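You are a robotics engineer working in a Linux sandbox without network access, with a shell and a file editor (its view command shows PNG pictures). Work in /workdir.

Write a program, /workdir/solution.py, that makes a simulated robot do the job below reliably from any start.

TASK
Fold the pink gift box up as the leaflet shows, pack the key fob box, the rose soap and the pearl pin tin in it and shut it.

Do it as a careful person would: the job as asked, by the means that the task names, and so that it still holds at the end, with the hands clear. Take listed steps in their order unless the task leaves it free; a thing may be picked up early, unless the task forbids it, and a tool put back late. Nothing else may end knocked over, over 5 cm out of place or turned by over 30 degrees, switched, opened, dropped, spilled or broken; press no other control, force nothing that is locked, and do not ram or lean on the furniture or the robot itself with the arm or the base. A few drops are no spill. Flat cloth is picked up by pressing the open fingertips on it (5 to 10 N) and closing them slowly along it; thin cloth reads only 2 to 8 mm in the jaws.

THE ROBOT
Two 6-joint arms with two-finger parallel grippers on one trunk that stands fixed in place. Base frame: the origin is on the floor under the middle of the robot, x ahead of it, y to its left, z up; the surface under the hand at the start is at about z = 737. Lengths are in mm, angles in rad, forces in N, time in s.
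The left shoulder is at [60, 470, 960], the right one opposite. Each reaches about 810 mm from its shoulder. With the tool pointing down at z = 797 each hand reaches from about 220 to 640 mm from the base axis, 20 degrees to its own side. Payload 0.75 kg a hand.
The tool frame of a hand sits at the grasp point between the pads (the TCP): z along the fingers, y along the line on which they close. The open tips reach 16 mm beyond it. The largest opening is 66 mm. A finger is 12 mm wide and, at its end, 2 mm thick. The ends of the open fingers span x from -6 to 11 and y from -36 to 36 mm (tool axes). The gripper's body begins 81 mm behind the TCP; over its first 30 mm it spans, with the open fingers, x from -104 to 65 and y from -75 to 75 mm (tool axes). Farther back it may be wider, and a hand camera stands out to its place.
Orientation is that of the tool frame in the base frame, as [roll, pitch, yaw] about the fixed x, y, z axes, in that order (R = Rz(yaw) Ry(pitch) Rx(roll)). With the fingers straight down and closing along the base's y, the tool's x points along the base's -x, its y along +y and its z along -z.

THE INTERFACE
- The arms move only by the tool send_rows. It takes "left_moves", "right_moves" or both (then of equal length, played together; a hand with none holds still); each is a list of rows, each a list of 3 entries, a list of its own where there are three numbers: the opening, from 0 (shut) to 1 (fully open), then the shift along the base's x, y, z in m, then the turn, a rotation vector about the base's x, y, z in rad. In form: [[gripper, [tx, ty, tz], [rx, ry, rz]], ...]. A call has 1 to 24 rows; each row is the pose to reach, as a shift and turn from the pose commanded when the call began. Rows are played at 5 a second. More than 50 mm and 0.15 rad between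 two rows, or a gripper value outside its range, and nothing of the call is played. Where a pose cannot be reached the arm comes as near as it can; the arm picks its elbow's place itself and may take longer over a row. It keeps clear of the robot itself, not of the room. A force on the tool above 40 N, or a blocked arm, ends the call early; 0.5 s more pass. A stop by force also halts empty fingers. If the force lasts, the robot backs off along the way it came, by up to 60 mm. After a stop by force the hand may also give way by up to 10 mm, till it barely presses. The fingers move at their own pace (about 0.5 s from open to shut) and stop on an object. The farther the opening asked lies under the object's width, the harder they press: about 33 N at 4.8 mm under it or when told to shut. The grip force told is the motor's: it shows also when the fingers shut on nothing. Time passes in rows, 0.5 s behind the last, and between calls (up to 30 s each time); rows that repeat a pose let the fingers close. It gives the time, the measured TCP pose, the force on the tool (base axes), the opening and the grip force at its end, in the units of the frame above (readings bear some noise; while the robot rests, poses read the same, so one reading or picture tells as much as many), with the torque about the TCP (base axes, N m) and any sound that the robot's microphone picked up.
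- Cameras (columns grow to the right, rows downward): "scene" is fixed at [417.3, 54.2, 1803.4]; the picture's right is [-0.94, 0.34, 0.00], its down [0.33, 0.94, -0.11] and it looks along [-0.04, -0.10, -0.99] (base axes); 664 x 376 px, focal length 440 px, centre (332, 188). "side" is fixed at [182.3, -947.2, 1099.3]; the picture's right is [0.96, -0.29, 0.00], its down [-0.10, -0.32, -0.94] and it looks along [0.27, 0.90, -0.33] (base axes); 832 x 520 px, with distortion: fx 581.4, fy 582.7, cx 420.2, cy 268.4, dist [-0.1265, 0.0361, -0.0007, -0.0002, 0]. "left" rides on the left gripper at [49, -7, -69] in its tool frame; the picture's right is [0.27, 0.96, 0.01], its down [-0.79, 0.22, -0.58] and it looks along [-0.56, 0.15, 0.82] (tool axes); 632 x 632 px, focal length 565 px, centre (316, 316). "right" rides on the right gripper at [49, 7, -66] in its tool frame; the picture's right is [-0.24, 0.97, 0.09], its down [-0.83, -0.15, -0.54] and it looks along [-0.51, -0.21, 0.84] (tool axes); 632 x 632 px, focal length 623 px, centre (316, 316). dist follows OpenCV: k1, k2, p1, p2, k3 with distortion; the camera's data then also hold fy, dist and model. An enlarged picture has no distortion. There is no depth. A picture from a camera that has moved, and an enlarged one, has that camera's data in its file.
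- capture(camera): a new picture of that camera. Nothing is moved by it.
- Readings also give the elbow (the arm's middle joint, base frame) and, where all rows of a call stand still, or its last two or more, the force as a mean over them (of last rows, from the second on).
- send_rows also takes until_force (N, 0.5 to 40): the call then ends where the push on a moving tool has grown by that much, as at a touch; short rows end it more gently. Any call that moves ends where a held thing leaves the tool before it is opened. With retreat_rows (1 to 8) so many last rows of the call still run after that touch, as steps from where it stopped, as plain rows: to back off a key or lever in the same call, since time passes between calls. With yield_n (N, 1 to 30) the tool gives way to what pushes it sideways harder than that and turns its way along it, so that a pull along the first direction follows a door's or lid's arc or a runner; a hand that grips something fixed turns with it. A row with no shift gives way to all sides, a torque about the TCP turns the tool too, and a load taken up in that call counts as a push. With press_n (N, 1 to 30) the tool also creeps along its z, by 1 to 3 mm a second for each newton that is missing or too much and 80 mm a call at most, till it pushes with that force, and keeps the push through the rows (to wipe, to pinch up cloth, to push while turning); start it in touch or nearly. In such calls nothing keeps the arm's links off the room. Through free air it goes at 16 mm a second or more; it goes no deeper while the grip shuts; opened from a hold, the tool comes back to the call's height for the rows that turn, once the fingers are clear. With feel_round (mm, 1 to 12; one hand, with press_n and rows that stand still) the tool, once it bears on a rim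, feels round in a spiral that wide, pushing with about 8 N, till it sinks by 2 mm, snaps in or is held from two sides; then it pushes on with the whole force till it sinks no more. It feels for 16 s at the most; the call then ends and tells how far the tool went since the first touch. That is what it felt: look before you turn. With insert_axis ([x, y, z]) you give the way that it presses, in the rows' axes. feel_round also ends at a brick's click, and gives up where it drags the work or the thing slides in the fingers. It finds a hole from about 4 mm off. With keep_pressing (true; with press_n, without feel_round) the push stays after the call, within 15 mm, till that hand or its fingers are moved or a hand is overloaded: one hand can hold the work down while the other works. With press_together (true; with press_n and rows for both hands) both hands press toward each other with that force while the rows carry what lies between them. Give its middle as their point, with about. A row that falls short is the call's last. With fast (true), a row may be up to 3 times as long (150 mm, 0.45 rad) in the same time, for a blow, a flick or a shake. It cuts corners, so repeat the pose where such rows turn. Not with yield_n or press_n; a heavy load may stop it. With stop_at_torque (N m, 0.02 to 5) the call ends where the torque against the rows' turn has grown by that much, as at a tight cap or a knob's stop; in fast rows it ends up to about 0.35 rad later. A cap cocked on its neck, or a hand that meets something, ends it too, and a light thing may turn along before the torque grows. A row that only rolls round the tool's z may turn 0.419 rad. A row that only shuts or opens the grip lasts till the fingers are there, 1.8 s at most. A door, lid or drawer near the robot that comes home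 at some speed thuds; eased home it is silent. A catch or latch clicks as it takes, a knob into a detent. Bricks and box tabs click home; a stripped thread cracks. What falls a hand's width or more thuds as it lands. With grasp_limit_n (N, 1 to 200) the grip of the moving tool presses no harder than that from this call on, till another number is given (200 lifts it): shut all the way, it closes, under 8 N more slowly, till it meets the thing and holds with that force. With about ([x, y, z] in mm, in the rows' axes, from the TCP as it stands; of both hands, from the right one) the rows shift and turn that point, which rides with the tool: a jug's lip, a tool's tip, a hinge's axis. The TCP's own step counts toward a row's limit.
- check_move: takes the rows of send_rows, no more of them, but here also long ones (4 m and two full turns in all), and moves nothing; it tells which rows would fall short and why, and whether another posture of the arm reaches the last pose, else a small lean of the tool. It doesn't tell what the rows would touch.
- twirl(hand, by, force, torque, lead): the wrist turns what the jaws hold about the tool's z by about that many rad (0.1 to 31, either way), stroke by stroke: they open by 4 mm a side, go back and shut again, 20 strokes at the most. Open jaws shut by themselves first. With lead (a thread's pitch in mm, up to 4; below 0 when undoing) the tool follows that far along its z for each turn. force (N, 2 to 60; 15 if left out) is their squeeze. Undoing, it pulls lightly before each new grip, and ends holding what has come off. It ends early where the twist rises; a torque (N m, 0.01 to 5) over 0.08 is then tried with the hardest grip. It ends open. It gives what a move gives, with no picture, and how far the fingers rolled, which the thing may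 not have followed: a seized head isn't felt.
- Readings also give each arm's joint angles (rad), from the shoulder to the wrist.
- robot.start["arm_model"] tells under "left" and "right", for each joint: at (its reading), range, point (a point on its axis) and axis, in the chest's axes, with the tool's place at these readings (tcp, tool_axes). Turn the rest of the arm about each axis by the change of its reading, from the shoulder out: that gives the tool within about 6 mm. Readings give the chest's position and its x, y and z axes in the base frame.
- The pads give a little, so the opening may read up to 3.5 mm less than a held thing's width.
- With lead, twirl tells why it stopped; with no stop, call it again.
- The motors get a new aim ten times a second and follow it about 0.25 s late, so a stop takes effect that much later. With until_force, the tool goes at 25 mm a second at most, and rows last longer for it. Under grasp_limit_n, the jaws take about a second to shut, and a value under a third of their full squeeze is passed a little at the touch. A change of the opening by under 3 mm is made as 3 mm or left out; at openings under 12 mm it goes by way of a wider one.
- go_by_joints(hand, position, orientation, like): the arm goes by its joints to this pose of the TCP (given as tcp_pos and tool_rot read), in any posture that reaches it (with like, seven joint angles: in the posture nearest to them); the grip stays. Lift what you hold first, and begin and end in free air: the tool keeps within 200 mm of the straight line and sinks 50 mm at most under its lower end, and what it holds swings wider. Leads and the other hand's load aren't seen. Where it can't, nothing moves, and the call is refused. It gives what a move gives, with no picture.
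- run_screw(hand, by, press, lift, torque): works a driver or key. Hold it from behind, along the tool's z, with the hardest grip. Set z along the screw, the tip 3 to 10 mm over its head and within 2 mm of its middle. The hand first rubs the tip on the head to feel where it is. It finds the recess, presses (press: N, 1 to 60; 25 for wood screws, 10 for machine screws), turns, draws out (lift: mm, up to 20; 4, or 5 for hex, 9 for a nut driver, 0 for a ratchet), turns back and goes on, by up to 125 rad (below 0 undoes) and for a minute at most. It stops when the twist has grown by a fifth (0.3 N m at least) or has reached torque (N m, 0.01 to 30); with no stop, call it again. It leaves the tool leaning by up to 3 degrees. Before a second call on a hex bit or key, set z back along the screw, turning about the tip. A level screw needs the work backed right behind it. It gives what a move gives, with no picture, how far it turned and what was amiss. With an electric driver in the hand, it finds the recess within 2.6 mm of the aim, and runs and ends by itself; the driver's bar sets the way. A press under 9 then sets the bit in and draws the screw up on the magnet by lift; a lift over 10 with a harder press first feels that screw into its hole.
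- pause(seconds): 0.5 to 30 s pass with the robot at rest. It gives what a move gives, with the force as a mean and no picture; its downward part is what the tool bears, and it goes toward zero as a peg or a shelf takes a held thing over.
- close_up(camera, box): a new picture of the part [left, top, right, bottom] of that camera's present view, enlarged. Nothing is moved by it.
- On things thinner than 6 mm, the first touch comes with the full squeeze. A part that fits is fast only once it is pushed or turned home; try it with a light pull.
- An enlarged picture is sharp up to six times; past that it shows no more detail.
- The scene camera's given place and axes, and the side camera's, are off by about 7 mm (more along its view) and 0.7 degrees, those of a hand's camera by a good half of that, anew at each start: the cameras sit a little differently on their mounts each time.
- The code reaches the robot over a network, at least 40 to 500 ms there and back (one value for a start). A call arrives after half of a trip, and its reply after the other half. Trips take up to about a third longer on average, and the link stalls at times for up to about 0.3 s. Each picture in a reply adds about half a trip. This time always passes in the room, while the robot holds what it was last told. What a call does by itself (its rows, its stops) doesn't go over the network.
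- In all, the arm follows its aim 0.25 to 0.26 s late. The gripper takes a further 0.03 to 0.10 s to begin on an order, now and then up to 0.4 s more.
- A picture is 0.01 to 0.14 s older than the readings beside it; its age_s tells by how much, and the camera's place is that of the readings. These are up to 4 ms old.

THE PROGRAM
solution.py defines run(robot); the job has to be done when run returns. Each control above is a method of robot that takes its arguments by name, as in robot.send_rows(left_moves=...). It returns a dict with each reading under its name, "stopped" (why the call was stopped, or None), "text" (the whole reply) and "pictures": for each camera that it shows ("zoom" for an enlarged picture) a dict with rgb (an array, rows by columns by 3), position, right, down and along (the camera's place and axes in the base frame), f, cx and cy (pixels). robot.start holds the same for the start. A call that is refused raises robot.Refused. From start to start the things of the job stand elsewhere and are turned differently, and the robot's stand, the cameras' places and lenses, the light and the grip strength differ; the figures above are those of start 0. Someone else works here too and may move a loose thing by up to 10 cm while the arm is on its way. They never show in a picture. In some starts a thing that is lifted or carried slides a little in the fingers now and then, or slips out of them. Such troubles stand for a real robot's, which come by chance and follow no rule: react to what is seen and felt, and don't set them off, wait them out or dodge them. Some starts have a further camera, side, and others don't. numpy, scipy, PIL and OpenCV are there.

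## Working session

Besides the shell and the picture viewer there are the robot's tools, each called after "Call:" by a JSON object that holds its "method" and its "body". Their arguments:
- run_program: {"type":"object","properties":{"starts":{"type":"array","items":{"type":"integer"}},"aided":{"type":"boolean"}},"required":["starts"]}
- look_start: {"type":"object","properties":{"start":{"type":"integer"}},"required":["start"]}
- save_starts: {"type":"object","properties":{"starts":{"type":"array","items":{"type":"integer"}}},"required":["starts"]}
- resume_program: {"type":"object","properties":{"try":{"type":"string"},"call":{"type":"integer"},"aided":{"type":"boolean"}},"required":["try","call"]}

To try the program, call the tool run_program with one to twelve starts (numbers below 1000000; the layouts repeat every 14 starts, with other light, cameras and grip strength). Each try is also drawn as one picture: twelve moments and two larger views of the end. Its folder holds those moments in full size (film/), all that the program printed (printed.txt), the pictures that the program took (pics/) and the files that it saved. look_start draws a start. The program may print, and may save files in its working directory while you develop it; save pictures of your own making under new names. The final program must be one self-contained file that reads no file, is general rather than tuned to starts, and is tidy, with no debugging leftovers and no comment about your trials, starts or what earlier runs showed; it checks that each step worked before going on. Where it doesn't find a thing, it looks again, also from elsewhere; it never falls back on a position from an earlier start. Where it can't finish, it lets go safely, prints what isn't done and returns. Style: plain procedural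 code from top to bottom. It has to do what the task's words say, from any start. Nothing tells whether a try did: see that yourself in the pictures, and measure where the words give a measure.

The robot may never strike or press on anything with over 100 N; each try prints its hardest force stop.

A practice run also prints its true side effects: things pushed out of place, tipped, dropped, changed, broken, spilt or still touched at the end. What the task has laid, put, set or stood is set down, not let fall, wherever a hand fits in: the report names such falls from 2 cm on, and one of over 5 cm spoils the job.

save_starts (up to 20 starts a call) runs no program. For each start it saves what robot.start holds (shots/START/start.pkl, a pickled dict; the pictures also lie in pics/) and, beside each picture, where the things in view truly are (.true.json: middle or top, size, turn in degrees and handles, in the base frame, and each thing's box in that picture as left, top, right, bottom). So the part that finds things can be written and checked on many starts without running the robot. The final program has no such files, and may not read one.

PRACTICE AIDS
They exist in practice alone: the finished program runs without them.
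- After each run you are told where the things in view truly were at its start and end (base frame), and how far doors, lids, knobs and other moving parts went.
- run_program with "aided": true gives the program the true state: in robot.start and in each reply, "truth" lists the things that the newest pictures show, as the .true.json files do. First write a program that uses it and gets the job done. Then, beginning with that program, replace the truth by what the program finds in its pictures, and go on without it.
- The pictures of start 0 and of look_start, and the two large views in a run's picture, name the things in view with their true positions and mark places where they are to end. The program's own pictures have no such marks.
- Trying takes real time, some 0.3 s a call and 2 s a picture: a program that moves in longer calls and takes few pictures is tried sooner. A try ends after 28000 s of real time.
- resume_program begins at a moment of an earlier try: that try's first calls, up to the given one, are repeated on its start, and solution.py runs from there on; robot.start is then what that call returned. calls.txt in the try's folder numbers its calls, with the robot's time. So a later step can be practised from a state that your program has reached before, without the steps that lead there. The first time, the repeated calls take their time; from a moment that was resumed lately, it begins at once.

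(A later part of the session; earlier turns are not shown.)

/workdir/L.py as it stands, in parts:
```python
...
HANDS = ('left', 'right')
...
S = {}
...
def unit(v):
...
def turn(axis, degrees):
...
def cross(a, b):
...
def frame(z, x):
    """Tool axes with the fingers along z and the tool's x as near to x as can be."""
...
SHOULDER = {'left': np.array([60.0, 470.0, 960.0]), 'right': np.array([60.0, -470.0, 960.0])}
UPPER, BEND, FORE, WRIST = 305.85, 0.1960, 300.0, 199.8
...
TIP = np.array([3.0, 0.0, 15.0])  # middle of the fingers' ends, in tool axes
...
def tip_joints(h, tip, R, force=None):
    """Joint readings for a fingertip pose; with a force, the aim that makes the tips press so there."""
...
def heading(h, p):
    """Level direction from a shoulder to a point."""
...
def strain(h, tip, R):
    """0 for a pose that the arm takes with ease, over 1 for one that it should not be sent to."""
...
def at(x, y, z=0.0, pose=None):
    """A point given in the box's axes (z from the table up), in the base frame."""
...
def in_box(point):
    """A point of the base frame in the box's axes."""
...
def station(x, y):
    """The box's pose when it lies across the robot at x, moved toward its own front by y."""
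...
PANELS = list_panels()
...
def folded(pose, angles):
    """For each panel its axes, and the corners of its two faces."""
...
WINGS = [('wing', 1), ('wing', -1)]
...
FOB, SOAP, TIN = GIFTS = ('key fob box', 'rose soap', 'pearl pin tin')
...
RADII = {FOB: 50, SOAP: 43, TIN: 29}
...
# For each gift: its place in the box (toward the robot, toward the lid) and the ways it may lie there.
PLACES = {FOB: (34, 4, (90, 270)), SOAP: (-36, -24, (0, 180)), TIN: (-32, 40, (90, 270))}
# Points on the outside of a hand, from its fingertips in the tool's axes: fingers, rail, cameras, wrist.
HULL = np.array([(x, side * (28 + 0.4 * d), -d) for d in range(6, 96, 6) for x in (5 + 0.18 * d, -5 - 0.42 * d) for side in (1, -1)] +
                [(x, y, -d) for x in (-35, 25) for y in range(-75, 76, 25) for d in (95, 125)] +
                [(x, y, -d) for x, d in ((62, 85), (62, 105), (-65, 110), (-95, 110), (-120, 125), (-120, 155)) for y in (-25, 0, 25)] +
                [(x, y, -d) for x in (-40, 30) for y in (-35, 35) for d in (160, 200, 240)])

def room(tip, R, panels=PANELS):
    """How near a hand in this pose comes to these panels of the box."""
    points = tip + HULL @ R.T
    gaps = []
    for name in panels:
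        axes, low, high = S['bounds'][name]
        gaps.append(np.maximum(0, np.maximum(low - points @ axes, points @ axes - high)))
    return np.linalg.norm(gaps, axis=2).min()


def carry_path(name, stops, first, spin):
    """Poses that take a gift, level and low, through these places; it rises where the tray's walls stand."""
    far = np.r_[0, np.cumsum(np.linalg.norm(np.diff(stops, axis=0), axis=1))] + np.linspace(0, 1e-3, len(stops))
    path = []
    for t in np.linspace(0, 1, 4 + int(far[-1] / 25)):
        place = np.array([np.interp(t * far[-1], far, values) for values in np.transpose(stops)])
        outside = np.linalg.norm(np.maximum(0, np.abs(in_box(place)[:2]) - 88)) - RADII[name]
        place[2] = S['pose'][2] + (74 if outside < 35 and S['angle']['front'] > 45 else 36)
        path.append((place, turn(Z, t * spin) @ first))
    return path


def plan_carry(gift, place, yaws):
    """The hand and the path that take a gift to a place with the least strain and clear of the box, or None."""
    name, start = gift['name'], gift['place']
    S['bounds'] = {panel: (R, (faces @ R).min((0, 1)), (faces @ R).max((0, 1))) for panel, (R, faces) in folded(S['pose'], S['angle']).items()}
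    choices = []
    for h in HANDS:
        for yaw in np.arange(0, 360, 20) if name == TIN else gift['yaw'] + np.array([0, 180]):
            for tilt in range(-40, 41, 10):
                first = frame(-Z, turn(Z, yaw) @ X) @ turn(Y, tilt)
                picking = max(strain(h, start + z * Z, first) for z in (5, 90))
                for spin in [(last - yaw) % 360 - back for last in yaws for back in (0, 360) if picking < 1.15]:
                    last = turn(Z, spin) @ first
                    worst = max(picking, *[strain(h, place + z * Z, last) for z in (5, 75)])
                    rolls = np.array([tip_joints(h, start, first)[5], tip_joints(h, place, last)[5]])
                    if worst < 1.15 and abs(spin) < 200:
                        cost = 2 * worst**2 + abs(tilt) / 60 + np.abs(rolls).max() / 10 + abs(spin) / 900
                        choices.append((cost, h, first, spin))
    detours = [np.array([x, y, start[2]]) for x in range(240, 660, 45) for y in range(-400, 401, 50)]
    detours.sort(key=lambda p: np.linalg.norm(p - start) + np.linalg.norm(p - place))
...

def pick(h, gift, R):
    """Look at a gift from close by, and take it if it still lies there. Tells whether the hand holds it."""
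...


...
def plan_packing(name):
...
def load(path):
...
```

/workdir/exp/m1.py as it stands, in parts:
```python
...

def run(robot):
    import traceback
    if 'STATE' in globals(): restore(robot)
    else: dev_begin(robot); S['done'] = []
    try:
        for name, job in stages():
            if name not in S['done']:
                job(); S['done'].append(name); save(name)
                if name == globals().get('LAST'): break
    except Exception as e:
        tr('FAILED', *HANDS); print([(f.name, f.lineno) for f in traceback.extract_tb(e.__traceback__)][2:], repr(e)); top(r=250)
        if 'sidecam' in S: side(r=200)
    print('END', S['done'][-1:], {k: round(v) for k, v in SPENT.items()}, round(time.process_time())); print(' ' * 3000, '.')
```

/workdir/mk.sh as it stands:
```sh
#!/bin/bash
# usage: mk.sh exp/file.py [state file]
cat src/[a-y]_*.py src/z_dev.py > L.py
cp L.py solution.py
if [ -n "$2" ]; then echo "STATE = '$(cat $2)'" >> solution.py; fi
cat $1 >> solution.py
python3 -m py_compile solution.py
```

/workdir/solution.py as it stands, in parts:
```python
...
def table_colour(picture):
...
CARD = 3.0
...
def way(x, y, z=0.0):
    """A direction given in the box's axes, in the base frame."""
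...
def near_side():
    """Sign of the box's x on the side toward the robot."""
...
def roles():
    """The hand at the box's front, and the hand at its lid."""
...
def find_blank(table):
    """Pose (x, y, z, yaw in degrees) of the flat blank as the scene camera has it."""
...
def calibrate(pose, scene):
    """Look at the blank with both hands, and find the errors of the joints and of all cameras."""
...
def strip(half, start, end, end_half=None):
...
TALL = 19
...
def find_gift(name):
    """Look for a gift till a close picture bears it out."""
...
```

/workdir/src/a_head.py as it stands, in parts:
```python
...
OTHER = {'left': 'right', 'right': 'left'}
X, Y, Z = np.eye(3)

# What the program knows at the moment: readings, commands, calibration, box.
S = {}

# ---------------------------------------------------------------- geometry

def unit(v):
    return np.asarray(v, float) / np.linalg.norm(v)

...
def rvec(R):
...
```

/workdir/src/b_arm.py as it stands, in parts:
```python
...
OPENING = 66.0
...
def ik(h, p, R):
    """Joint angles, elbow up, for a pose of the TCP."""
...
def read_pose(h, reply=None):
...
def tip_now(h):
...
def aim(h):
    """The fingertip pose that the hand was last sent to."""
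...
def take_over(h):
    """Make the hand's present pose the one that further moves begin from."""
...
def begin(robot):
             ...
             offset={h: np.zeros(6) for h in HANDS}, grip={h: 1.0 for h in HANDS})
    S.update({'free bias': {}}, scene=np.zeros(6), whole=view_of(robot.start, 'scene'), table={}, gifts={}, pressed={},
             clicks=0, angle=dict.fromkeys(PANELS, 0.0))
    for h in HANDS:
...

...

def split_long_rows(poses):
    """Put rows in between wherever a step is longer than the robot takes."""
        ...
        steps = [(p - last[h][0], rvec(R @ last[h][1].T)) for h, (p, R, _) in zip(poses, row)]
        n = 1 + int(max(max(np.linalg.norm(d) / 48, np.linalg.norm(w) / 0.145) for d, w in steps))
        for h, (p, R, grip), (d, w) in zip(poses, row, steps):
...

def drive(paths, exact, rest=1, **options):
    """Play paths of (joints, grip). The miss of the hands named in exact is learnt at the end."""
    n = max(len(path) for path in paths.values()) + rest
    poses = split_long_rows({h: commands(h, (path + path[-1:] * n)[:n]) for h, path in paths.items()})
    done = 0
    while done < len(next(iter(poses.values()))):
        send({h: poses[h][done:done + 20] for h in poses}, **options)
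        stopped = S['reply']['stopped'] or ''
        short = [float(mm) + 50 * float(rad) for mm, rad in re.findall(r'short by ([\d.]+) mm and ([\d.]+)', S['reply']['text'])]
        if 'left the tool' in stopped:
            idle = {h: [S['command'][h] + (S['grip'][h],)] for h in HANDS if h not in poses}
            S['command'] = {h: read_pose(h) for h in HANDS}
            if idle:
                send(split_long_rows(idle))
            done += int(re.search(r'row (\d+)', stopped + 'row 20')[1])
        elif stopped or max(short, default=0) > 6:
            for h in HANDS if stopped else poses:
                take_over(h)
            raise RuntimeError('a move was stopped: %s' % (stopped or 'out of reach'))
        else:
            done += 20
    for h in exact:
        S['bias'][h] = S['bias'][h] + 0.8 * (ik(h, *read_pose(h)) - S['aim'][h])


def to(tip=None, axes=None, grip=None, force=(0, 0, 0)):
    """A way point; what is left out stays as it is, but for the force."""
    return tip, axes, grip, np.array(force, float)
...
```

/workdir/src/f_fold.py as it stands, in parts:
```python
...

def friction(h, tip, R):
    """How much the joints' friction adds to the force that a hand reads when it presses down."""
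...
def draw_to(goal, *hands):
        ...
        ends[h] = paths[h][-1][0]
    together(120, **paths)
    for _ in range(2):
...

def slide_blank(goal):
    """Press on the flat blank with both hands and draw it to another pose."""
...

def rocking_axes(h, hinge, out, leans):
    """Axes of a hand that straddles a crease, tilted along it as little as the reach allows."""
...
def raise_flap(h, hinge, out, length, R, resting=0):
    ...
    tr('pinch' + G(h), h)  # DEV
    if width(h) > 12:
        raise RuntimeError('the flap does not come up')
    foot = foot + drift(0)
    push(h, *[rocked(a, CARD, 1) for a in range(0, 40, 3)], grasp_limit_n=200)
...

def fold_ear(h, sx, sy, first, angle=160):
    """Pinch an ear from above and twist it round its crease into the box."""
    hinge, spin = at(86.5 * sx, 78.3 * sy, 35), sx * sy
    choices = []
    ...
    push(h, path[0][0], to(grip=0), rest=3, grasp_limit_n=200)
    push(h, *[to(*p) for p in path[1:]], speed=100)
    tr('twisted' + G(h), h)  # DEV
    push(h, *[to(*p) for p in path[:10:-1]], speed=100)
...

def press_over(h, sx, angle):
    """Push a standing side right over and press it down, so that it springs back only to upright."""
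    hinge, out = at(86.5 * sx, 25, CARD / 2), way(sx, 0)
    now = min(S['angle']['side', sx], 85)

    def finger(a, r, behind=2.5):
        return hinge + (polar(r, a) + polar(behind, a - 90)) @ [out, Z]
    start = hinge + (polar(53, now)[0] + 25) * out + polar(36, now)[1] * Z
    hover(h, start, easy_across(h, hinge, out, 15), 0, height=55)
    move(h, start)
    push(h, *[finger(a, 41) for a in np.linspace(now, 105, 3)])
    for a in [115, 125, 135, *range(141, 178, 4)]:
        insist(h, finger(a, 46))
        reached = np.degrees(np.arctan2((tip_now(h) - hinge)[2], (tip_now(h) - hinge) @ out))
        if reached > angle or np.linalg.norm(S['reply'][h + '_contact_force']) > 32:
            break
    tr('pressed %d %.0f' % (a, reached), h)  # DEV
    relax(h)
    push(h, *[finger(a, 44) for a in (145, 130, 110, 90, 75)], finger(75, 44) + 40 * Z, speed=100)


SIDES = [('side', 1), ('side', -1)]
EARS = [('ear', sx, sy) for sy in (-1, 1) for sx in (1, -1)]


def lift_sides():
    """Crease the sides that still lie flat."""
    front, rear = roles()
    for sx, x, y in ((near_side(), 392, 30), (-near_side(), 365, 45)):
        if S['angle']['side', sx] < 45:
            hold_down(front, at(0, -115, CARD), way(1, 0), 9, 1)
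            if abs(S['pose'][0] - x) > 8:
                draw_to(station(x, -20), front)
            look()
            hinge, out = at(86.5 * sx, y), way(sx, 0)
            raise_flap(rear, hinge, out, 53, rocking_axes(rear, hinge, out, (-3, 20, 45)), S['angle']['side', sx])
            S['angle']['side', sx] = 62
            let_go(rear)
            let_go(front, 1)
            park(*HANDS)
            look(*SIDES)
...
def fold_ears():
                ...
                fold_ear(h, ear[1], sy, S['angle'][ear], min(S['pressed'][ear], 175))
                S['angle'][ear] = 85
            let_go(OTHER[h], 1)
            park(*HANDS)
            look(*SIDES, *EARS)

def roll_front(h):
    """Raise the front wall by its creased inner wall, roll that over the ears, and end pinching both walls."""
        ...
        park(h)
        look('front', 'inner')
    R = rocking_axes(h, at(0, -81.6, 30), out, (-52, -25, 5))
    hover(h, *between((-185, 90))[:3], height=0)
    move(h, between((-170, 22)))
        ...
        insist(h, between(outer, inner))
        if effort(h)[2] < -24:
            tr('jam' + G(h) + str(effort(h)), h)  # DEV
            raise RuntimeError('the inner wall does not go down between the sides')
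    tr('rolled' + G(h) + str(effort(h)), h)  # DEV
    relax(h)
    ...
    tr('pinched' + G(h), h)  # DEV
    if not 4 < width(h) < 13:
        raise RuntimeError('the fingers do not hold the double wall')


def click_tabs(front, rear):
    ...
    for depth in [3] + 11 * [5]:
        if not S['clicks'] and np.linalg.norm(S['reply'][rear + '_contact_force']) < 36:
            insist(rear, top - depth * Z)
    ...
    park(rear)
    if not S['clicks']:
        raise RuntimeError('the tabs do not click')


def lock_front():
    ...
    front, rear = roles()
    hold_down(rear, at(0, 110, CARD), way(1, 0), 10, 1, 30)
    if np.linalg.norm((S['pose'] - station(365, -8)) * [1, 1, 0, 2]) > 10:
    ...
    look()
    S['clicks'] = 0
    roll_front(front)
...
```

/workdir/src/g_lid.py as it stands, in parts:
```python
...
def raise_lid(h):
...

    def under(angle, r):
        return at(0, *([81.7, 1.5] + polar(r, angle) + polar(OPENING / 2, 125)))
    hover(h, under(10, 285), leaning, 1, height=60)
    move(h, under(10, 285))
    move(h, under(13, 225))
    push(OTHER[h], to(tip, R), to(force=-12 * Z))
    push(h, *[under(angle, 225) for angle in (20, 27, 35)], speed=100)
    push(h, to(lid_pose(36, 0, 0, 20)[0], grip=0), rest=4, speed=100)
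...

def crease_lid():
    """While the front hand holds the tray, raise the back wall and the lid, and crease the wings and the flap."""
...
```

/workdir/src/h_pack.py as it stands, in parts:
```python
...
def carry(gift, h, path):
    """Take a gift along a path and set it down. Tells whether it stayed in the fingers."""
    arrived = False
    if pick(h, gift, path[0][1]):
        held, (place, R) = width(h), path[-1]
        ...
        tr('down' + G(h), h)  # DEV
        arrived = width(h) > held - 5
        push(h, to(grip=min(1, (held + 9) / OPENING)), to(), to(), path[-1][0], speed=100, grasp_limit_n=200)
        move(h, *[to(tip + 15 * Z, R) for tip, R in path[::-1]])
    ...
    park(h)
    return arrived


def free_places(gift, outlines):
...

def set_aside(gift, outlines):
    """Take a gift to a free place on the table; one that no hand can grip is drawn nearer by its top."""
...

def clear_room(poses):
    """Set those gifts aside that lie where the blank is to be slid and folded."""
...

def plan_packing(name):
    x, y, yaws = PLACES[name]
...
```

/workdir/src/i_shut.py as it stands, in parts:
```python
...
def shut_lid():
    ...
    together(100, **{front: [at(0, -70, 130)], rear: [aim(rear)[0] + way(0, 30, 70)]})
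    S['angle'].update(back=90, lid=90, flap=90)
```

View /workdir/runs/071_start9/film/07_899s.png

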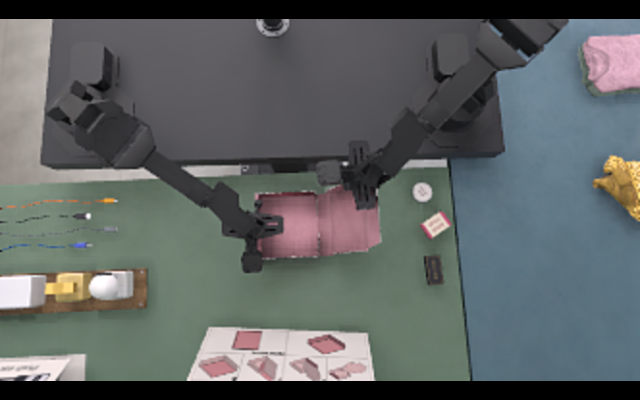

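```bash
cd /workdir && cp -r src src_bak_071 && python3 - <<'E'
import re
s=open('src/h_pack.py').read()
a=s.index('def room('); b=s.index('def pick(')
new='''def room(tip, R, panels=PANELS):
    """How near a hand in this pose comes to these panels of the box."""
    points = tip + HULL @ R.T
    gaps = []
    for name in panels:
        axes, low, high = S['bounds'][name]
        gaps.append(np.maximum(0, np.maximum(low - points @ axes, points @ axes - high)))
    return np.linalg.norm(gaps, axis=2).min()


def carry_path(h, name, first, stops):
    """Poses that take a gift through stops (x, y, spin), or None where the lid or the arm's reach forbids it.

    The gift stays low, rises only for the tray's walls, and leans only where the arm is stretched."""
    far = np.r_[0, np.cumsum(np.linalg.norm(np.diff(stops, axis=0), axis=1) + 1e-3)]
    path = []
    for d in np.linspace(0, far[-1], 4 + int(far[-1] / 25)):
        x, y, spin = [np.interp(d, far, values) for values in np.transpose(stops)]
        place, R = np.array([x, y, S['pose'][2] + 36]), turn(Z, spin) @ first
        if S['angle']['front'] > 45 and np.linalg.norm(np.maximum(0, np.abs(in_box(place)[:2]) - 88)) < RADII[name] + 35:
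            place[2] += 38
        beyond = np.linalg.norm(place - (WRIST + TIP[2]) * R[:, 2] - SHOULDER[h]) - 580
        lean = np.clip(beyond / 3.3, 0, min(d, far[-1] - d, 70) / 2)
        place, R = place + 0.6 * lean * Z, turn(cross(heading(h, place), Z), lean) @ R
        if x < 240 or strain(h, place, R) > 1.15 or room(place, R, ['lid', 'flap'] + WINGS) < 22:
            return None
        path.append((place, R))
    return path if np.abs(np.diff([tip_joints(h, *pose) for pose in path], axis=0)).max() < 1.5 else None


def grips(gift, place, yaws):
    """Ways (cost, hand, axes, spin) to take a gift and lay it on a place at one of these yaws, the easiest first."""
    start, choices = gift['place'], []
    for h in HANDS:
        for yaw in np.arange(0, 360, 20) if gift['name'] == TIN else gift['yaw'] + np.array([0, 180]):
            for tilt in range(-40, 41, 10):
                first = frame(-Z, turn(Z, yaw) @ X) @ turn(Y, tilt)
                picking = max(strain(h, start + z * Z, first) for z in (5, 90))
                if picking > 1.15 or room(start + 4 * Z, first) < 1:
                    continue
                for spin in [(last - yaw) % 360 - back for last in yaws for back in (0, 360)]:
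                    last = turn(Z, spin) @ first
                    worst = max(picking, *[strain(h, place + z * Z, last) for z in (5, 75)])
                    rolls = np.degrees([tip_joints(h, start, first)[5], tip_joints(h, place, last)[5]])
                    if worst < 1.15 and abs(spin) < 200 and room(place + 4 * Z, last) > 1:
                        choices.append((2 * worst**2 + abs(tilt) / 60 + np.abs(rolls).max() / 570 + abs(spin) / 900, h, first, spin))
    return sorted(choices, key=lambda c: c[0])


def plan_carry(gift, place, yaws):
    """The cost, the hand and the path that take a gift to a place, straight or in a bow, or None."""
    S['bounds'] = {name: (R, (faces @ R).min((0, 1)), (faces @ R).max((0, 1))) for name, (R, faces) in folded(S['pose'], S['angle']).items()}
    start, step = gift['place'][:2], (place - gift['place'])[:2]
    aside = unit(step + 1e-6)[::-1] * [1, -1] * np.sign(step[1])
    for cost, h, first, spin in grips(gift, place, yaws)[:12]:
        for bow in (0, 30, 60, -30, 90, 120, -60, 150, 180, -90, 210, -120, 240):
            for early, late in ((0.2, 0.85), (1, 1), (0, 0)):
                marks = (0, 0, 0), (0.2, bow, early), (0.85, bow, late), (1, 0, 1)
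                if path := carry_path(h, gift['name'], first, [np.r_[start + t * step + b * aside, s * spin] for t, b, s in marks]):
                    S['note'] = '   plan %s %s cost %.2f tilt %.0f spin %.0f bow %d %s' % (gift['name'], h, cost, np.degrees(np.arcsin(first[2, 0])), spin, bow, early)  # DEV
                    return cost + abs(bow) / 200, h, path
    return None


'''
s=s[:a]+new+s[b:]
open('src/h_pack.py','w').write(s)
E
./mk.sh exp/m1.py; cat > t6.py <<'E'
from L import *
import time
load('runs/071_start9/lid.state')
for y in (25,0,-30,-55):
  S['pose']=station(360,y)
  for name in GIFTS:
    t=time.time(); S['note']='none'; p=plan_packing(name); print(y,name,S['note'],'%.1fs'%(time.time()-t), p and np.array([q[0] for q in p[2]]).max(0), p and np.degrees(np.arccos(-max(q[1][2,2] for q in p[2]))).round())
E
python3 t6.py
```

```text
25 key fob box    plan key fob box left cost 0.58 tilt -10 spin -93 bow 180 0.2 0.1s [623.3 415.1 819.3] 26.0
25 rose soap none 0.0s None None
25 pearl pin tin none 0.8s None None
0 key fob box    plan key fob box left cost 0.33 tilt 0 spin -93 bow 180 0.2 0.1s [620.8 415.1 822.7] 22.0
0 rose soap none 0.0s None None
0 pearl pin tin none 0.8s None None
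-30 key fob box    plan key fob box left cost 0.17 tilt 0 spin -93 bow 150 0.2 0.0s [589.8 415.1 815.1] 10.0
-30 rose soap    plan rose soap left cost 1.25 tilt 0 spin 58 bow 150 1 0.1s [539.3 429.8 815.1] 12.0
-30 pearl pin tin none 0.7s None None
-55 key fob box    plan key fob box left cost 0.17 tilt 0 spin -93 bow 150 0.2 0.0s [586.7 415.1 812.9] 6.0
-55 rose soap    plan rose soap left cost 0.59 tilt 0 spin 58 bow 150 1 0.0s [539.5 429.8 812.3] 7.0
-55 pearl pin tin none 0.6s None None
```

```bash
cd /workdir && python3 - <<'E'
s=open('src/h_pack.py').read()
a=s.index('def plan_carry('); b=s.index('def pick(')
new='''def plan_carry(gift, place, yaws):
    """The cost, the hand and the path that take a gift to a place, straight or by a lane beside the lid, or None."""
    S['bounds'] = {name: (R, (faces @ R).min((0, 1)), (faces @ R).max((0, 1))) for name, (R, faces) in folded(S['pose'], S['angle']).items()}
    straight = gift['place'][:2] + np.outer([0, 0.2, 0.85, 1], (place - gift['place'])[:2])
    lanes = [np.c_[[straight[0, 0], x, x, straight[3, 0]], straight[:, 1]] for x in range(245, 600, 25)]
    lanes.sort(key=lambda lane: np.abs(lane - straight).max())
    for cost, h, first, spin in grips(gift, place, yaws)[:12]:
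        for lane in [straight] + lanes:
            for share in ([0, 0.2, 0.85, 1], [0, 1, 1, 1], [0, 0, 0, 1]):
                if path := carry_path(h, gift['name'], first, np.c_[lane, spin * np.array(share)]):
                    S['note'] = '   plan %s %s cost %.2f tilt %.0f spin %.0f lane %s %s' % (gift['name'], h, cost, np.degrees(np.arcsin(first[2, 0])), spin, lane[:, 0].round(), share[1])  # DEV
                    return cost + np.abs(lane - straight).max() / 300, h, path
    return None


'''
s=s[:a]+new+s[b:]
open('src/h_pack.py','w').write(s)
E
./mk.sh exp/m1.py; python3 t6.py
```

```text
25 key fob box none 0.6s None None
25 rose soap none 0.0s None None
25 pearl pin tin none 1.1s None None
0 key fob box    plan key fob box left cost 0.33 tilt 0 spin -93 lane [487. 545. 545. 326.] 0 0.1s [545.  415.1 817.4] 15.0
0 rose soap none 0.0s None None
0 pearl pin tin none 1.0s None None
-30 key fob box    plan key fob box left cost 0.17 tilt 0 spin -93 lane [487. 545. 545. 326.] 0.2 0.1s [545.  415.1 813.5] 10.0
-30 rose soap    plan rose soap left cost 1.25 tilt 0 spin 58 lane [365. 545. 545. 396.] 0.2 0.1s [545.  429.8 816.7] 15.0
-30 pearl pin tin    plan pearl pin tin left cost 0.68 tilt 10 spin -50 lane [271. 570. 570. 392.] 0.2 0.2s [570.  401.6 813.9] 15.0
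-55 key fob box    plan key fob box left cost 0.17 tilt 0 spin -93 lane [487. 545. 545. 326.] 0.2 0.1s [545.  415.1 811.2] 7.0
-55 rose soap    plan rose soap left cost 0.59 tilt 0 spin 58 lane [365. 545. 545. 396.] 0.2 0.1s [545.  429.8 814.3] 11.0
-55 pearl pin tin    plan pearl pin tin left cost 0.42 tilt 10 spin -70 lane [271. 520. 520. 392.] 0 0.2s [520.  401.6 812.3] 10.0
```

```bash
cd /workdir && python3 - <<'E'
s=open('src/h_pack.py').read()
s=s.replace("PLACES = {FOB: (34, 4, (90, 270)), SOAP: (-36, -24, (0, 180)), TIN: (-32, 40, (90, 270))}","PLACES = {FOB: (-34, 4, (90, 270)), SOAP: (36, -24, (0, 180)), TIN: (32, 40, (90, 270))}")
open('src/h_pack.py','w').write(s)
E
./mk.sh exp/m1.py; cat > t6.py <<'E'
from L import *
import time
load('runs/071_start9/lid.state')
for y in (0,-18):
  S['pose']=station(354,y)
  for flip in (1,-1):
   for name in GIFTS:
    S['gifts'][name]['place'][1]=abs(S['gifts'][name]['place'][1])*flip
    t=time.time(); S['note']='none'; p=plan_packing(name); print(y,S['note'],'%.1fs'%(time.time()-t), p and '%.1f'%room(np.r_[p[2][-1][0][:2],S['pose'][2]+7],p[2][-1][1]))
E
python3 t6.py; python3 - <<'E'
import json,glob,numpy as np
d={}
for s in range(40):
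    for t in json.load(open('/workdir/shots/%d/pics/000_scene.true.json'%s))['things']:
        if t['name'] in ('key fob box','rose soap','pearl pin tin'): d.setdefault(t['name'],[]).append(t['size'])
for k,v in d.items(): print(k,np.min(v,0),np.median(v,0),np.max(v,0))
E
```

```text
0    plan key fob box left cost 1.16 tilt 0 spin -93 lane [487. 545. 545. 388.] 0.2 0.1s 2.4
0    plan rose soap left cost 0.70 tilt 0 spin 58 lane [365. 545. 545. 318.] 0.2 0.1s 2.8
0 none 1.0s None
0    plan key fob box right cost 1.43 tilt 0 spin -93 lane [487. 467. 403. 388.] 0.2 0.0s 2.4
0    plan rose soap right cost 0.58 tilt 0 spin 58 lane [365. 355. 325. 318.] 0.2 0.0s 2.8
0    plan pearl pin tin right cost 0.71 tilt 10 spin -90 lane [271. 281. 314. 322.] 0.2 0.2s 4.8
-18    plan key fob box left cost 0.68 tilt 0 spin -93 lane [487. 545. 545. 388.] 0.2 0.0s 2.4
-18    plan rose soap left cost 0.45 tilt 0 spin 58 lane [365. 545. 545. 318.] 0.2 0.1s 2.8
-18    plan pearl pin tin left cost 0.40 tilt 10 spin -70 lane [271. 595. 595. 322.] 0.2 0.2s 4.8
-18    plan key fob box right cost 2.38 tilt 0 spin -93 lane [487. 467. 403. 388.] 0.2 0.0s 2.4
-18    plan rose soap right cost 0.58 tilt 0 spin 58 lane [365. 355. 325. 318.] 0.2 0.0s 2.8
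-18    plan pearl pin tin right cost 0.76 tilt -20 spin -30 lane [271. 281. 314. 322.] 0.2 0.2s 4.1
key fob box [79. 42. 18.] [87.5 46.  19. ] [92. 49. 20.]
rose soap [66. 43. 19.] [70.  46.  19.5] [75. 49. 21.]
pearl pin tin [50. 50. 18.] [52. 52. 19.] [58. 58. 20.]
```

```bash
cd /workdir && python3 - <<'E'
s=open('src/h_pack.py').read()
s=s.replace("PLACES = {FOB: (-34, 4, (90, 270)), SOAP: (36, -24, (0, 180)), TIN: (32, 40, (90, 270))}","PLACES = {FOB: (-33, 2, (90, 270)), SOAP: (37, -24, (0, 180)), TIN: (32, 40, (90, 270))}")
s=s.replace('''    lanes = [np.c_[[straight[0, 0], x, x, straight[3, 0]], straight[:, 1]] for x in range(245, 600, 25)]
    lanes.sort(key=lambda lane: np.abs(lane - straight).max())
''','''    lanes = [np.array([straight[0], (x, straight[1, 1]), (x, at(0, y)[1]), straight[3]]) for x in range(470, 600, 25) for y in (70, 20)]
''')
open('src/h_pack.py','w').write(s)
E
./mk.sh exp/m1.py; sed -i 's/for y in (0,-18)/for y in (15,-15)/' t6.py; python3 t6.py
```

```text
15    plan key fob box left cost 1.92 tilt 0 spin -93 lane [487. 545. 545. 387.] 0.2 0.1s 3.4
15    plan rose soap left cost 1.13 tilt 0 spin 58 lane [365. 545. 545. 317.] 0.2 0.1s 2.8
15    plan pearl pin tin left cost 0.67 tilt 10 spin -50 lane [271. 545. 545. 322.] 0 0.6s 4.8
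15    plan key fob box right cost 0.86 tilt 0 spin 87 lane [487. 467. 402. 387.] 0.2 0.0s 3.4
15    plan rose soap right cost 0.58 tilt 0 spin 58 lane [365. 355. 324. 317.] 0.2 0.0s 2.8
15    plan pearl pin tin right cost 0.71 tilt 10 spin -90 lane [271. 281. 314. 322.] 0.2 0.2s 4.8
-15    plan key fob box left cost 0.77 tilt 0 spin -93 lane [487. 545. 545. 387.] 0.2 0.0s 3.4
-15    plan rose soap left cost 0.45 tilt 0 spin 58 lane [365. 545. 545. 317.] 0.2 0.1s 2.8
-15    plan pearl pin tin left cost 0.40 tilt 10 spin -70 lane [271. 545. 545. 322.] 0 0.2s 4.8
-15    plan key fob box right cost 2.00 tilt 0 spin -93 lane [487. 467. 402. 387.] 0.2 0.0s 3.4
-15    plan rose soap right cost 0.58 tilt 0 spin 58 lane [365. 355. 324. 317.] 0.2 0.0s 2.8
-15    plan pearl pin tin right cost 0.76 tilt -20 spin -30 lane [271. 281. 314. 322.] 0.2 0.2s 4.1
```

```bash
cd /workdir && python3 - <<'E'
def sub(f,a,b,cnt=1):
    s=open(f).read(); assert a in s,(f,a); open(f,'w').write(s.replace(a,b,cnt))
def between(f,a,b,new):
    s=open(f).read(); i=s.index(a); j=s.index(b,i) if b else len(s); open(f,'w').write(s[:i]+new+s[j:])

sub('src/a_head.py','''

# ---------------------------------------------------------------- geometry
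''','''

def require(good, trouble):
    if not good:
        raise RuntimeError(trouble)


# ---------------------------------------------------------------- geometry
''')
sub('src/b_arm.py','def split_long_rows(poses):','def split_long_rows(poses, longest=48):')
sub('src/b_arm.py','np.linalg.norm(d) / 48','np.linalg.norm(d) / longest')
between('src/b_arm.py','def drive(','def to(','''def drive(paths, exact, rest=1, **options):
    """Play paths of the hands. The miss of the hands named in exact is learnt at the end.

    After a stop, a hand that only held on takes up its hold again; a stop of a moving hand is an error."""
    n = max(len(path) for path in paths.values()) + rest
    poses = split_long_rows({h: commands(h, (path + path[-1:] * n)[:n]) for h, path in paths.items()})
    stops = 0
    while any(poses.values()):
        send({h: poses[h][:20] for h in poses}, **options)
        done, stopped = 20, S['reply']['stopped'] or ''
        short = [float(mm) + 50 * float(rad) for mm, rad in re.findall(r'short by ([\\d.]+) mm and ([\\d.]+)', S['reply']['text'])]
        if stopped:
            done, stops = int(re.search(r'row (\\d+)', stopped + 'row 20')[1]), stops + 1
            idle = {h: [S['command'][h] + (S['grip'][h],)] for h in HANDS if h not in poses}
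            S['command'] = {h: read_pose(h) for h in HANDS}
            if idle:
                send(split_long_rows(idle, 8))
        if stops > 2 or max(short, default=0) > 6 or 'left the tool' not in stopped and any(h + ' hand' in stopped for h in poses):
            for h in poses:
                take_over(h)
            raise RuntimeError(stopped or 'a pose is out of reach')
        poses = split_long_rows({h: poses[h][done:] for h in poses})
    for h in exact:
        S['bias'][h] = S['bias'][h] + 0.8 * (ik(h, *read_pose(h)) - S['aim'][h])


''')

f='src/f_fold.py'
sub(f,'together(120, **paths)','together(80, **paths)')
between(f,'def slide_blank(','def rocking_axes(','''def slide_blank():
    """Press on the flat blank with both hands and draw it to where both reach all its parts."""
    look()
    goal = station(392, np.clip(S['pose'][1] * near_side(), -30, -10))
    for _ in range(5):
        if np.linalg.norm((goal - S['pose']) * [1, 0.6, 0, 2.5]) < 16:
            return
        clear_room(poses_to(goal) + [station(365, 0)])
        before = S['pose']
        spots = {h: at(0, y, CARD) for h, y in zip(roles(), (-160, 180 if at(0, 180)[1] * near_side() > -300 else 110))}
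        for h, spot in spots.items():
            hover(h, spot, easy_axes(h, [spot, at(*in_box(spot), pose=goal)]), 0)
            move(h, spot + 14 * Z)
        look()
        if np.linalg.norm(S['pose'] - before) < 12:
            together(**{h: [spots[h], to(force=-7 * Z)] for h in HANDS})
            draw_to(goal, *HANDS)
        together(100, **{h: [to(), tip_now(h) + 10 * Z, tip_now(h) + 70 * Z] for h in HANDS})
        park(*HANDS)
        look()
    raise RuntimeError('the flat box does not slide to where both hands reach it')


''')
sub(f,'''def fold_ear(h''','''def hold_box(h, y, force, goal, lean=20):
    """Hold the box down at y on its middle line, and draw it to the goal if it lies elsewhere."""
    before = S['pose']
    hold_down(h, at(0, y, CARD), way(1, 0), force, 1, lean)
    look()
    require(np.linalg.norm(S['pose'] - before) < 20, 'the box has been moved')
    for slack in (10, 18):
        if np.linalg.norm((S['pose'] - goal) * [1, 0.7, 0, 2]) > slack:
            draw_to(goal, h)
            look()


def fold_ear(h''')
between(f,'def press_over(','def roll_front(','''def press_over(h, sx, angle):
    """Push a standing side right over and press it down, so that it springs back only to upright."""
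    hinge, out = at(86.5 * sx, 25, CARD / 2), way(sx, 0)
    now = min(S['angle']['side', sx], 85)

    def finger(a, r, behind=2.5):
        return hinge + (polar(r, a) + polar(behind, a - 90)) @ [out, Z]

    def reached():
        return np.degrees(np.arctan2((tip_now(h) - hinge)[2], (tip_now(h) - hinge) @ out))
    start = hinge + (polar(53, now)[0] + 25) * out + polar(36, now)[1] * Z
    hover(h, start, easy_across(h, hinge, out, 15), 0, height=55)
    move(h, start)
    push(h, *[finger(a, 41) for a in np.linspace(now, 105, 3)])
    for a in [115, 125, 135, *range(141, 178, 4)]:
        if reached() < angle and felt(h) < 25:
            insist(h, finger(a, 47))
    for force in range(3, 19, 3):
        if reached() < angle and felt(h) < 34:
            push(h, to(force=-force * unit(Z + 0.3 * out)), rest=3)
    tr('pressed %.0f' % reached(), h)  # DEV
    relax(h)
    push(h, *[finger(a, 44) for a in (145, 130, 110, 90, 75)], finger(75, 44) + 40 * Z, speed=100)


SIDES = [('side', 1), ('side', -1)]
EARS = [('ear', sx, sy) for sy in (-1, 1) for sx in (1, -1)]


def under(angle, *panels):
    """Those of these panels that are folded by less than this angle."""
    return [name for name in panels if S['angle'][name] < angle]


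def lift_sides():
    """Crease the sides that still lie flat."""
    front, rear = roles()
    look(*SIDES)
    for sx, x, y in ((near_side(), 392, 30), (-near_side(), 365, 45)):
        if under(45, ('side', sx)):
            hold_box(front, -115, 9, station(x, -20))
            hinge, out = at(86.5 * sx, y), way(sx, 0)
            raise_flap(rear, hinge, out, 53, rocking_axes(rear, hinge, out, (-3, 20, 45)), S['angle']['side', sx])
            S['angle']['side', sx] = 62
            let_go(rear)
            let_go(front, 1)
            park(*HANDS)
            look(*SIDES)
    require(not under(45, *SIDES), 'a side does not stay up')


def square_sides():
    """Press the sides that lean outward further over."""
    front, rear = roles()
    look(*SIDES, *EARS)
    for least, angle in ((87, 149.5), (86, 154.5)):
        if under(least, *SIDES):
            hold_box(front, -115, 14, station(370, -20))
            for _, sx in under(least, *SIDES):
                S['angle'].update({('ear', sx, 1): -25, ('ear', sx, -1): -25})
                press_over(rear, sx, angle)
                S['angle']['side', sx] = 90
            let_go(front, 1)
            park(*HANDS)
            look(*SIDES, *EARS)
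    require(not under(82, *SIDES), 'a side does not stand upright')


def fold_ears():
    """Twist the ears that do not yet stand across the tray."""
    look(*SIDES, *EARS)
    for angle in (162, 172):
        for h, sy, y in zip(roles(), (-1, 1), (118, -120)):
            if ears := under(78, ('ear', 1, sy), ('ear', -1, sy)):
                hold_box(OTHER[h], y, 9, station(365, -5), 25)
                for ear in ears:
                    fold_ear(h, ear, angle)
                let_go(OTHER[h], 1)
                park(*HANDS)
                look(*SIDES, *EARS)
    require(not under(74, *EARS), 'an ear does not stay in')


''')
sub(f,'''def fold_ear(h, sx, sy, first, angle=160):
    """Pinch an ear from above and twist it round its crease into the box."""
''','''def fold_ear(h, ear, angle):
    """Pinch an ear from above and twist it round its crease into the box."""
    (_, sx, sy), first = ear, S['angle'][ear]
''')
sub(f,'''    push(h, *[to(*p) for p in path[1:]], speed=100)
''','''    S['angle'][ear] = 85
    push(h, *[to(*p) for p in path[1:]], speed=100)
''')
sub(f,'''def friction(h''','''def felt(h):
    return np.linalg.norm(S['reply'][h + '_contact_force'])


def friction(h''')
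sub(f,"np.linalg.norm(S['reply'][rear + '_contact_force']) < 36","felt(rear) < 36")
between(f,"    hold_down(rear, at(0, 110, CARD)","    S['clicks'] = 0","""    look('front', 'inner')
    hold_box(rear, 110, 10, station(365, -8), 30)
""")
sub(f,'''    if width(h) > 12:
        raise RuntimeError('the flap does not come up')
''',"    require(width(h) < 12, 'the flap does not come up')\n")
sub(f,'''        if effort(h)[2] < -24:
            tr('jam' + G(h) + str(effort(h)), h)  # DEV
            raise RuntimeError('the inner wall does not go down between the sides')
''',"        require(effort(h)[2] > -24, 'the inner wall does not go down between the sides')\n")
sub(f,'''    if not 4 < width(h) < 13:
        raise RuntimeError('the fingers do not hold the double wall')
''',"    require(4 < width(h) < 13, 'the fingers do not hold the double wall')\n")
sub(f,'''    if not S['clicks']:
        raise RuntimeError('the tabs do not click')
''',"    require(S['clicks'], 'the tabs do not click')\n")

f='src/g_lid.py'
s=open(f).read().replace('def under(angle, r)','def beneath(angle, r)').replace('under(10','beneath(10').replace('under(13','beneath(13').replace('under(angle, 225','beneath(angle, 225'); open(f,'w').write(s)
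between(f,'def crease_lid(',None,'''def hold_tray(h, goal):
    """Hold the tray down by its double front wall, having drawn it to the goal."""
    if not 4 < width(h) < 13:
        hover(h, at(0, -78, 20), rocking_axes(h, at(0, -78, 20), way(0, -1), (-16, 0)), 0.6)
        move(h, at(0, -78, 20))
        push(h, to(grip=0), rest=4, grasp_limit_n=200)
        require(4 < width(h) < 13, 'the fingers do not hold the double wall')
    push(h, to())
    draw_to(goal, h)
    push(h, to(force=-12 * Z))
    look()


def crease_lid():
    """While the front hand holds the tray, raise the back wall and the lid, and crease the wings and the flap."""
    front, rear = roles()
    look('back', 'lid')
    if S['angle']['back'] + S['angle']['lid'] < 45:
        hold_tray(front, station(360, 40))
        raise_lid(rear)
        park(rear)
        look('back', 'lid')
        require(S['angle']['back'] + S['angle']['lid'] > 45, 'the lid does not stay up')
    hold_tray(front, station(352, -18))
    for wing in under(72, *WINGS):
        twist_wing(rear, wing[1])
        park(rear)
        look('back', 'lid', wing)
    require(not under(72, *WINGS), 'a wing does not stay folded')
    if under(30, 'flap'):
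        fold_flap(rear)
        park(rear)
        look(*LID)
        require(not under(30, 'flap'), 'the flap does not stay folded')
    hold_tray(front, station(356, -12 * np.sign(in_box(S['gifts'][FOB]['place'])[1])))
    let_go(front, 0.5)
    park(front)

''')

f='src/h_pack.py'
between(f,'def set_aside(','def clear_room(','''def set_aside(gift, outlines, suits=bool):
    """Take a gift to a free place on the table that suits; one that no hand can grip is drawn nearer by its top."""
    places = free = [p for p in free_places(gift, outlines) if np.linalg.norm(p - gift['place']) > 25]
    require(free, 'there is no room to set the %s aside' % gift['name'])
    while places:
        if plan := plan_carry(gift, places[0], gift['yaw'] + np.arange(0, 360, 30)):
            _, h, path = plan
            if suits(dict(gift, place=places[0], yaw=gift['yaw'] + np.degrees(rvec(path[-1][1] @ path[0][1].T)[2]))):
                return carry(gift, h, path)
        places = [p for p in places if np.linalg.norm(p - places[0]) > 35]
    h = min(HANDS, key=lambda h: np.linalg.norm(gift['place'] - SHOULDER[h]))
    step = min(free, key=lambda p: np.linalg.norm(p - gift['place'] + 90 * heading(h, p))) - gift['place']
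    print('   DRAW', gift['name'], h, step)  # DEV
    hold_down(h, gift['place'] + TALL * Z, cross(Z, heading(h, gift['place'])), 4, 0.25)
    push(h, to(aim(h)[0] + step * min(1, 110 / np.linalg.norm(step)), force=-4 * Z))
    let_go(h, 0.25)
    park(h)


''')
between(f,'def plan_packing(',None,'''def plan_packing(gift):
    x, y, yaws = PLACES[gift['name']]
    return plan_carry(gift, at(x * near_side(), y), S['pose'][3] + np.array(yaws))


def pack(name):
    """Put a gift at its place in the box, by way of a handier place on the table if need be."""
    for _ in range(4):
        look()
        if packed(name):
            return
        gift = find_gift(name)
        if plan := plan_packing(gift):
            carry(gift, *plan[1:])
        else:
            set_aside(gift, [at(*np.transpose(strip(150, -150, 260)))], plan_packing)
    raise RuntimeError('the %s is not in the box' % name)

''')
sub(f,'''    arrived = False
    if pick(''','''    print(S['note'])  # DEV
    if pick(''')
sub(f,"        arrived = width(h) > held - 5\n","")
sub(f,"    park(h)\n    return arrived\n","    park(h)\n")
sub(f,'and set it down. Tells whether it stayed in the fingers.','and set it down.')
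E
cat > src/j_run.py <<'E'


# ---------------------------------------------------------------- the job

def survey():
    """Find the flat box, calibrate on it while it lies still, and find the gifts."""
    park(*HANDS)
    S.update(scene=np.zeros(6), offset={h: np.zeros(6) for h in HANDS}, mount={}, gifts={})
    pose, view = find_blank(TABLE)
    S['pose'], S['table']['scene'] = pose, table_colour(view['rgb'])
    calibrate(pose, view)
    x, f, n = S.pop('debug'); print(n, np.abs(f).max()); mark_truth()  # DEV
    pose = S['pose']
    look()
    require(np.linalg.norm(S['pose'] - pose) < 6, 'the box has been moved')
    for name in (SOAP, TIN, FOB):
        find_gift(name)


def withdraw():
    """Let go of whatever the hands hold, and take them out of the way."""
    for h in sorted(HANDS, key=lambda h: -tip_now(h)[2]) * 2:
        try:
            take_over(h)
            tip, R = aim(h)
            if tip[2] < TABLE + 280:
                push(h, to(grip=min(1, width(h) / OPENING + 0.25)), to(), to(), tip - 35 * R[:, 2], grasp_limit_n=200)
                move(h, np.r_[aim(h)[0][:2] - 25 * heading(h, tip)[:2], max(tip[2] + 50, TABLE + 110)])
            park(h)
        except (RuntimeError, S['robot'].Refused) as trouble:
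            print('Withdrawing the %s hand: %s' % (h, trouble))


def attempt(label, job, *arguments):
    """Do one step of the job, beginning again from a fresh look where it fails. Tells whether it is done."""
    for _ in range(4):
        try:
            job(*arguments)
            return True
        except (RuntimeError, S['robot'].Refused) as trouble:
            failure(trouble)  # DEV
            print('Could not %s: %s' % (label, trouble))
            withdraw()
    return False


STEPS = [('find the box and the gifts', survey), ('bring the box within reach', slide_blank),
         ('lift the sides', lift_sides), ('square the sides', square_sides), ('fold the ears in', fold_ears),
         ('lock the front wall', lock_front), ('crease the back wall, the wings and the flap', crease_lid),
         *[('pack the ' + name, pack, name) for name in GIFTS], ('shut the lid', shut_lid)]


def run(robot):
    begin(robot)
    for number, step in enumerate(STEPS):
        if not attempt(*step):
            print('Not done: ' + '; '.join(step[0] for step in STEPS[number:]))
            return
    print('The box is folded, packed and shut.')
E
python3 - <<'E'
def sub(f,a,b,cnt=1):
    s=open(f).read(); assert a in s,(f,a); open(f,'w').write(s.replace(a,b,cnt))
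import os; os.chdir('/workdir')
sub('src/a_head.py',"X, Y, Z = np.eye(3)\n","X, Y, Z = np.eye(3)\nTABLE = 737.0  # rough height of the table; the calibration finds the true one\n")
sub('src/b_arm.py',", pressed={},\n             clicks",",\n             clicks")
sub('src/i_shut.py',"    front, rear = roles()\n","    front, rear = roles()\n    look(*LID)\n")
sub('src/i_shut.py',"    S['angle'].update(back=90, lid=90, flap=90)\n","    S['angle'].update(back=90, lid=90, flap=90)\n    park(*HANDS)\n    S['robot'].pause(seconds=3)\n    look('back', 'lid')\n")
open('src/z_dev.py','a').write('''

def failure(e):
    import traceback
    tr('FAILED', *HANDS); print([(f.name, f.lineno) for f in traceback.extract_tb(e.__traceback__)][1:]); S['fails'] = S.get('fails', 0) + 1
    if 'pose' in S:
        top(r=250)
        if 'sidecam' in S: side(r=200)
''')
open('exp/m1.py','w').write('''

def run(robot):
    if 'STATE' in globals(): restore(robot)
    else: dev_begin(robot); S['done'] = []
    for name, step in zip('cal slid lifted sides ears front lid fob soap tin shut'.split(), STEPS):
        if name not in S['done']:
            if not attempt(*step): break
            S['done'].append(name); save(name)
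            if name == globals().get('LAST'): break
    print('END', S['done'][-1:], 'fails', S.get('fails', 0), {k: round(v) for k, v in SPENT.items()}, round(time.process_time())); print(' ' * 3000, '.')
''')
open('ed.py','w').write('''def sub(f,a,b,cnt=1):
    s=open(f).read(); assert a in s,(f,a); open(f,'w').write(s.replace(a,b,cnt))
def between(f,a,b,new):
    s=open(f).read(); i=s.index(a); j=s.index(b,i) if b else len(s); open(f,'w').write(s[:i]+new+s[j:])
''')
E
./mk.sh exp/m1.py; python3 -m pyflakes solution.py 2>&1 | head
```

```text
python3.13: No module named pyflakes
```

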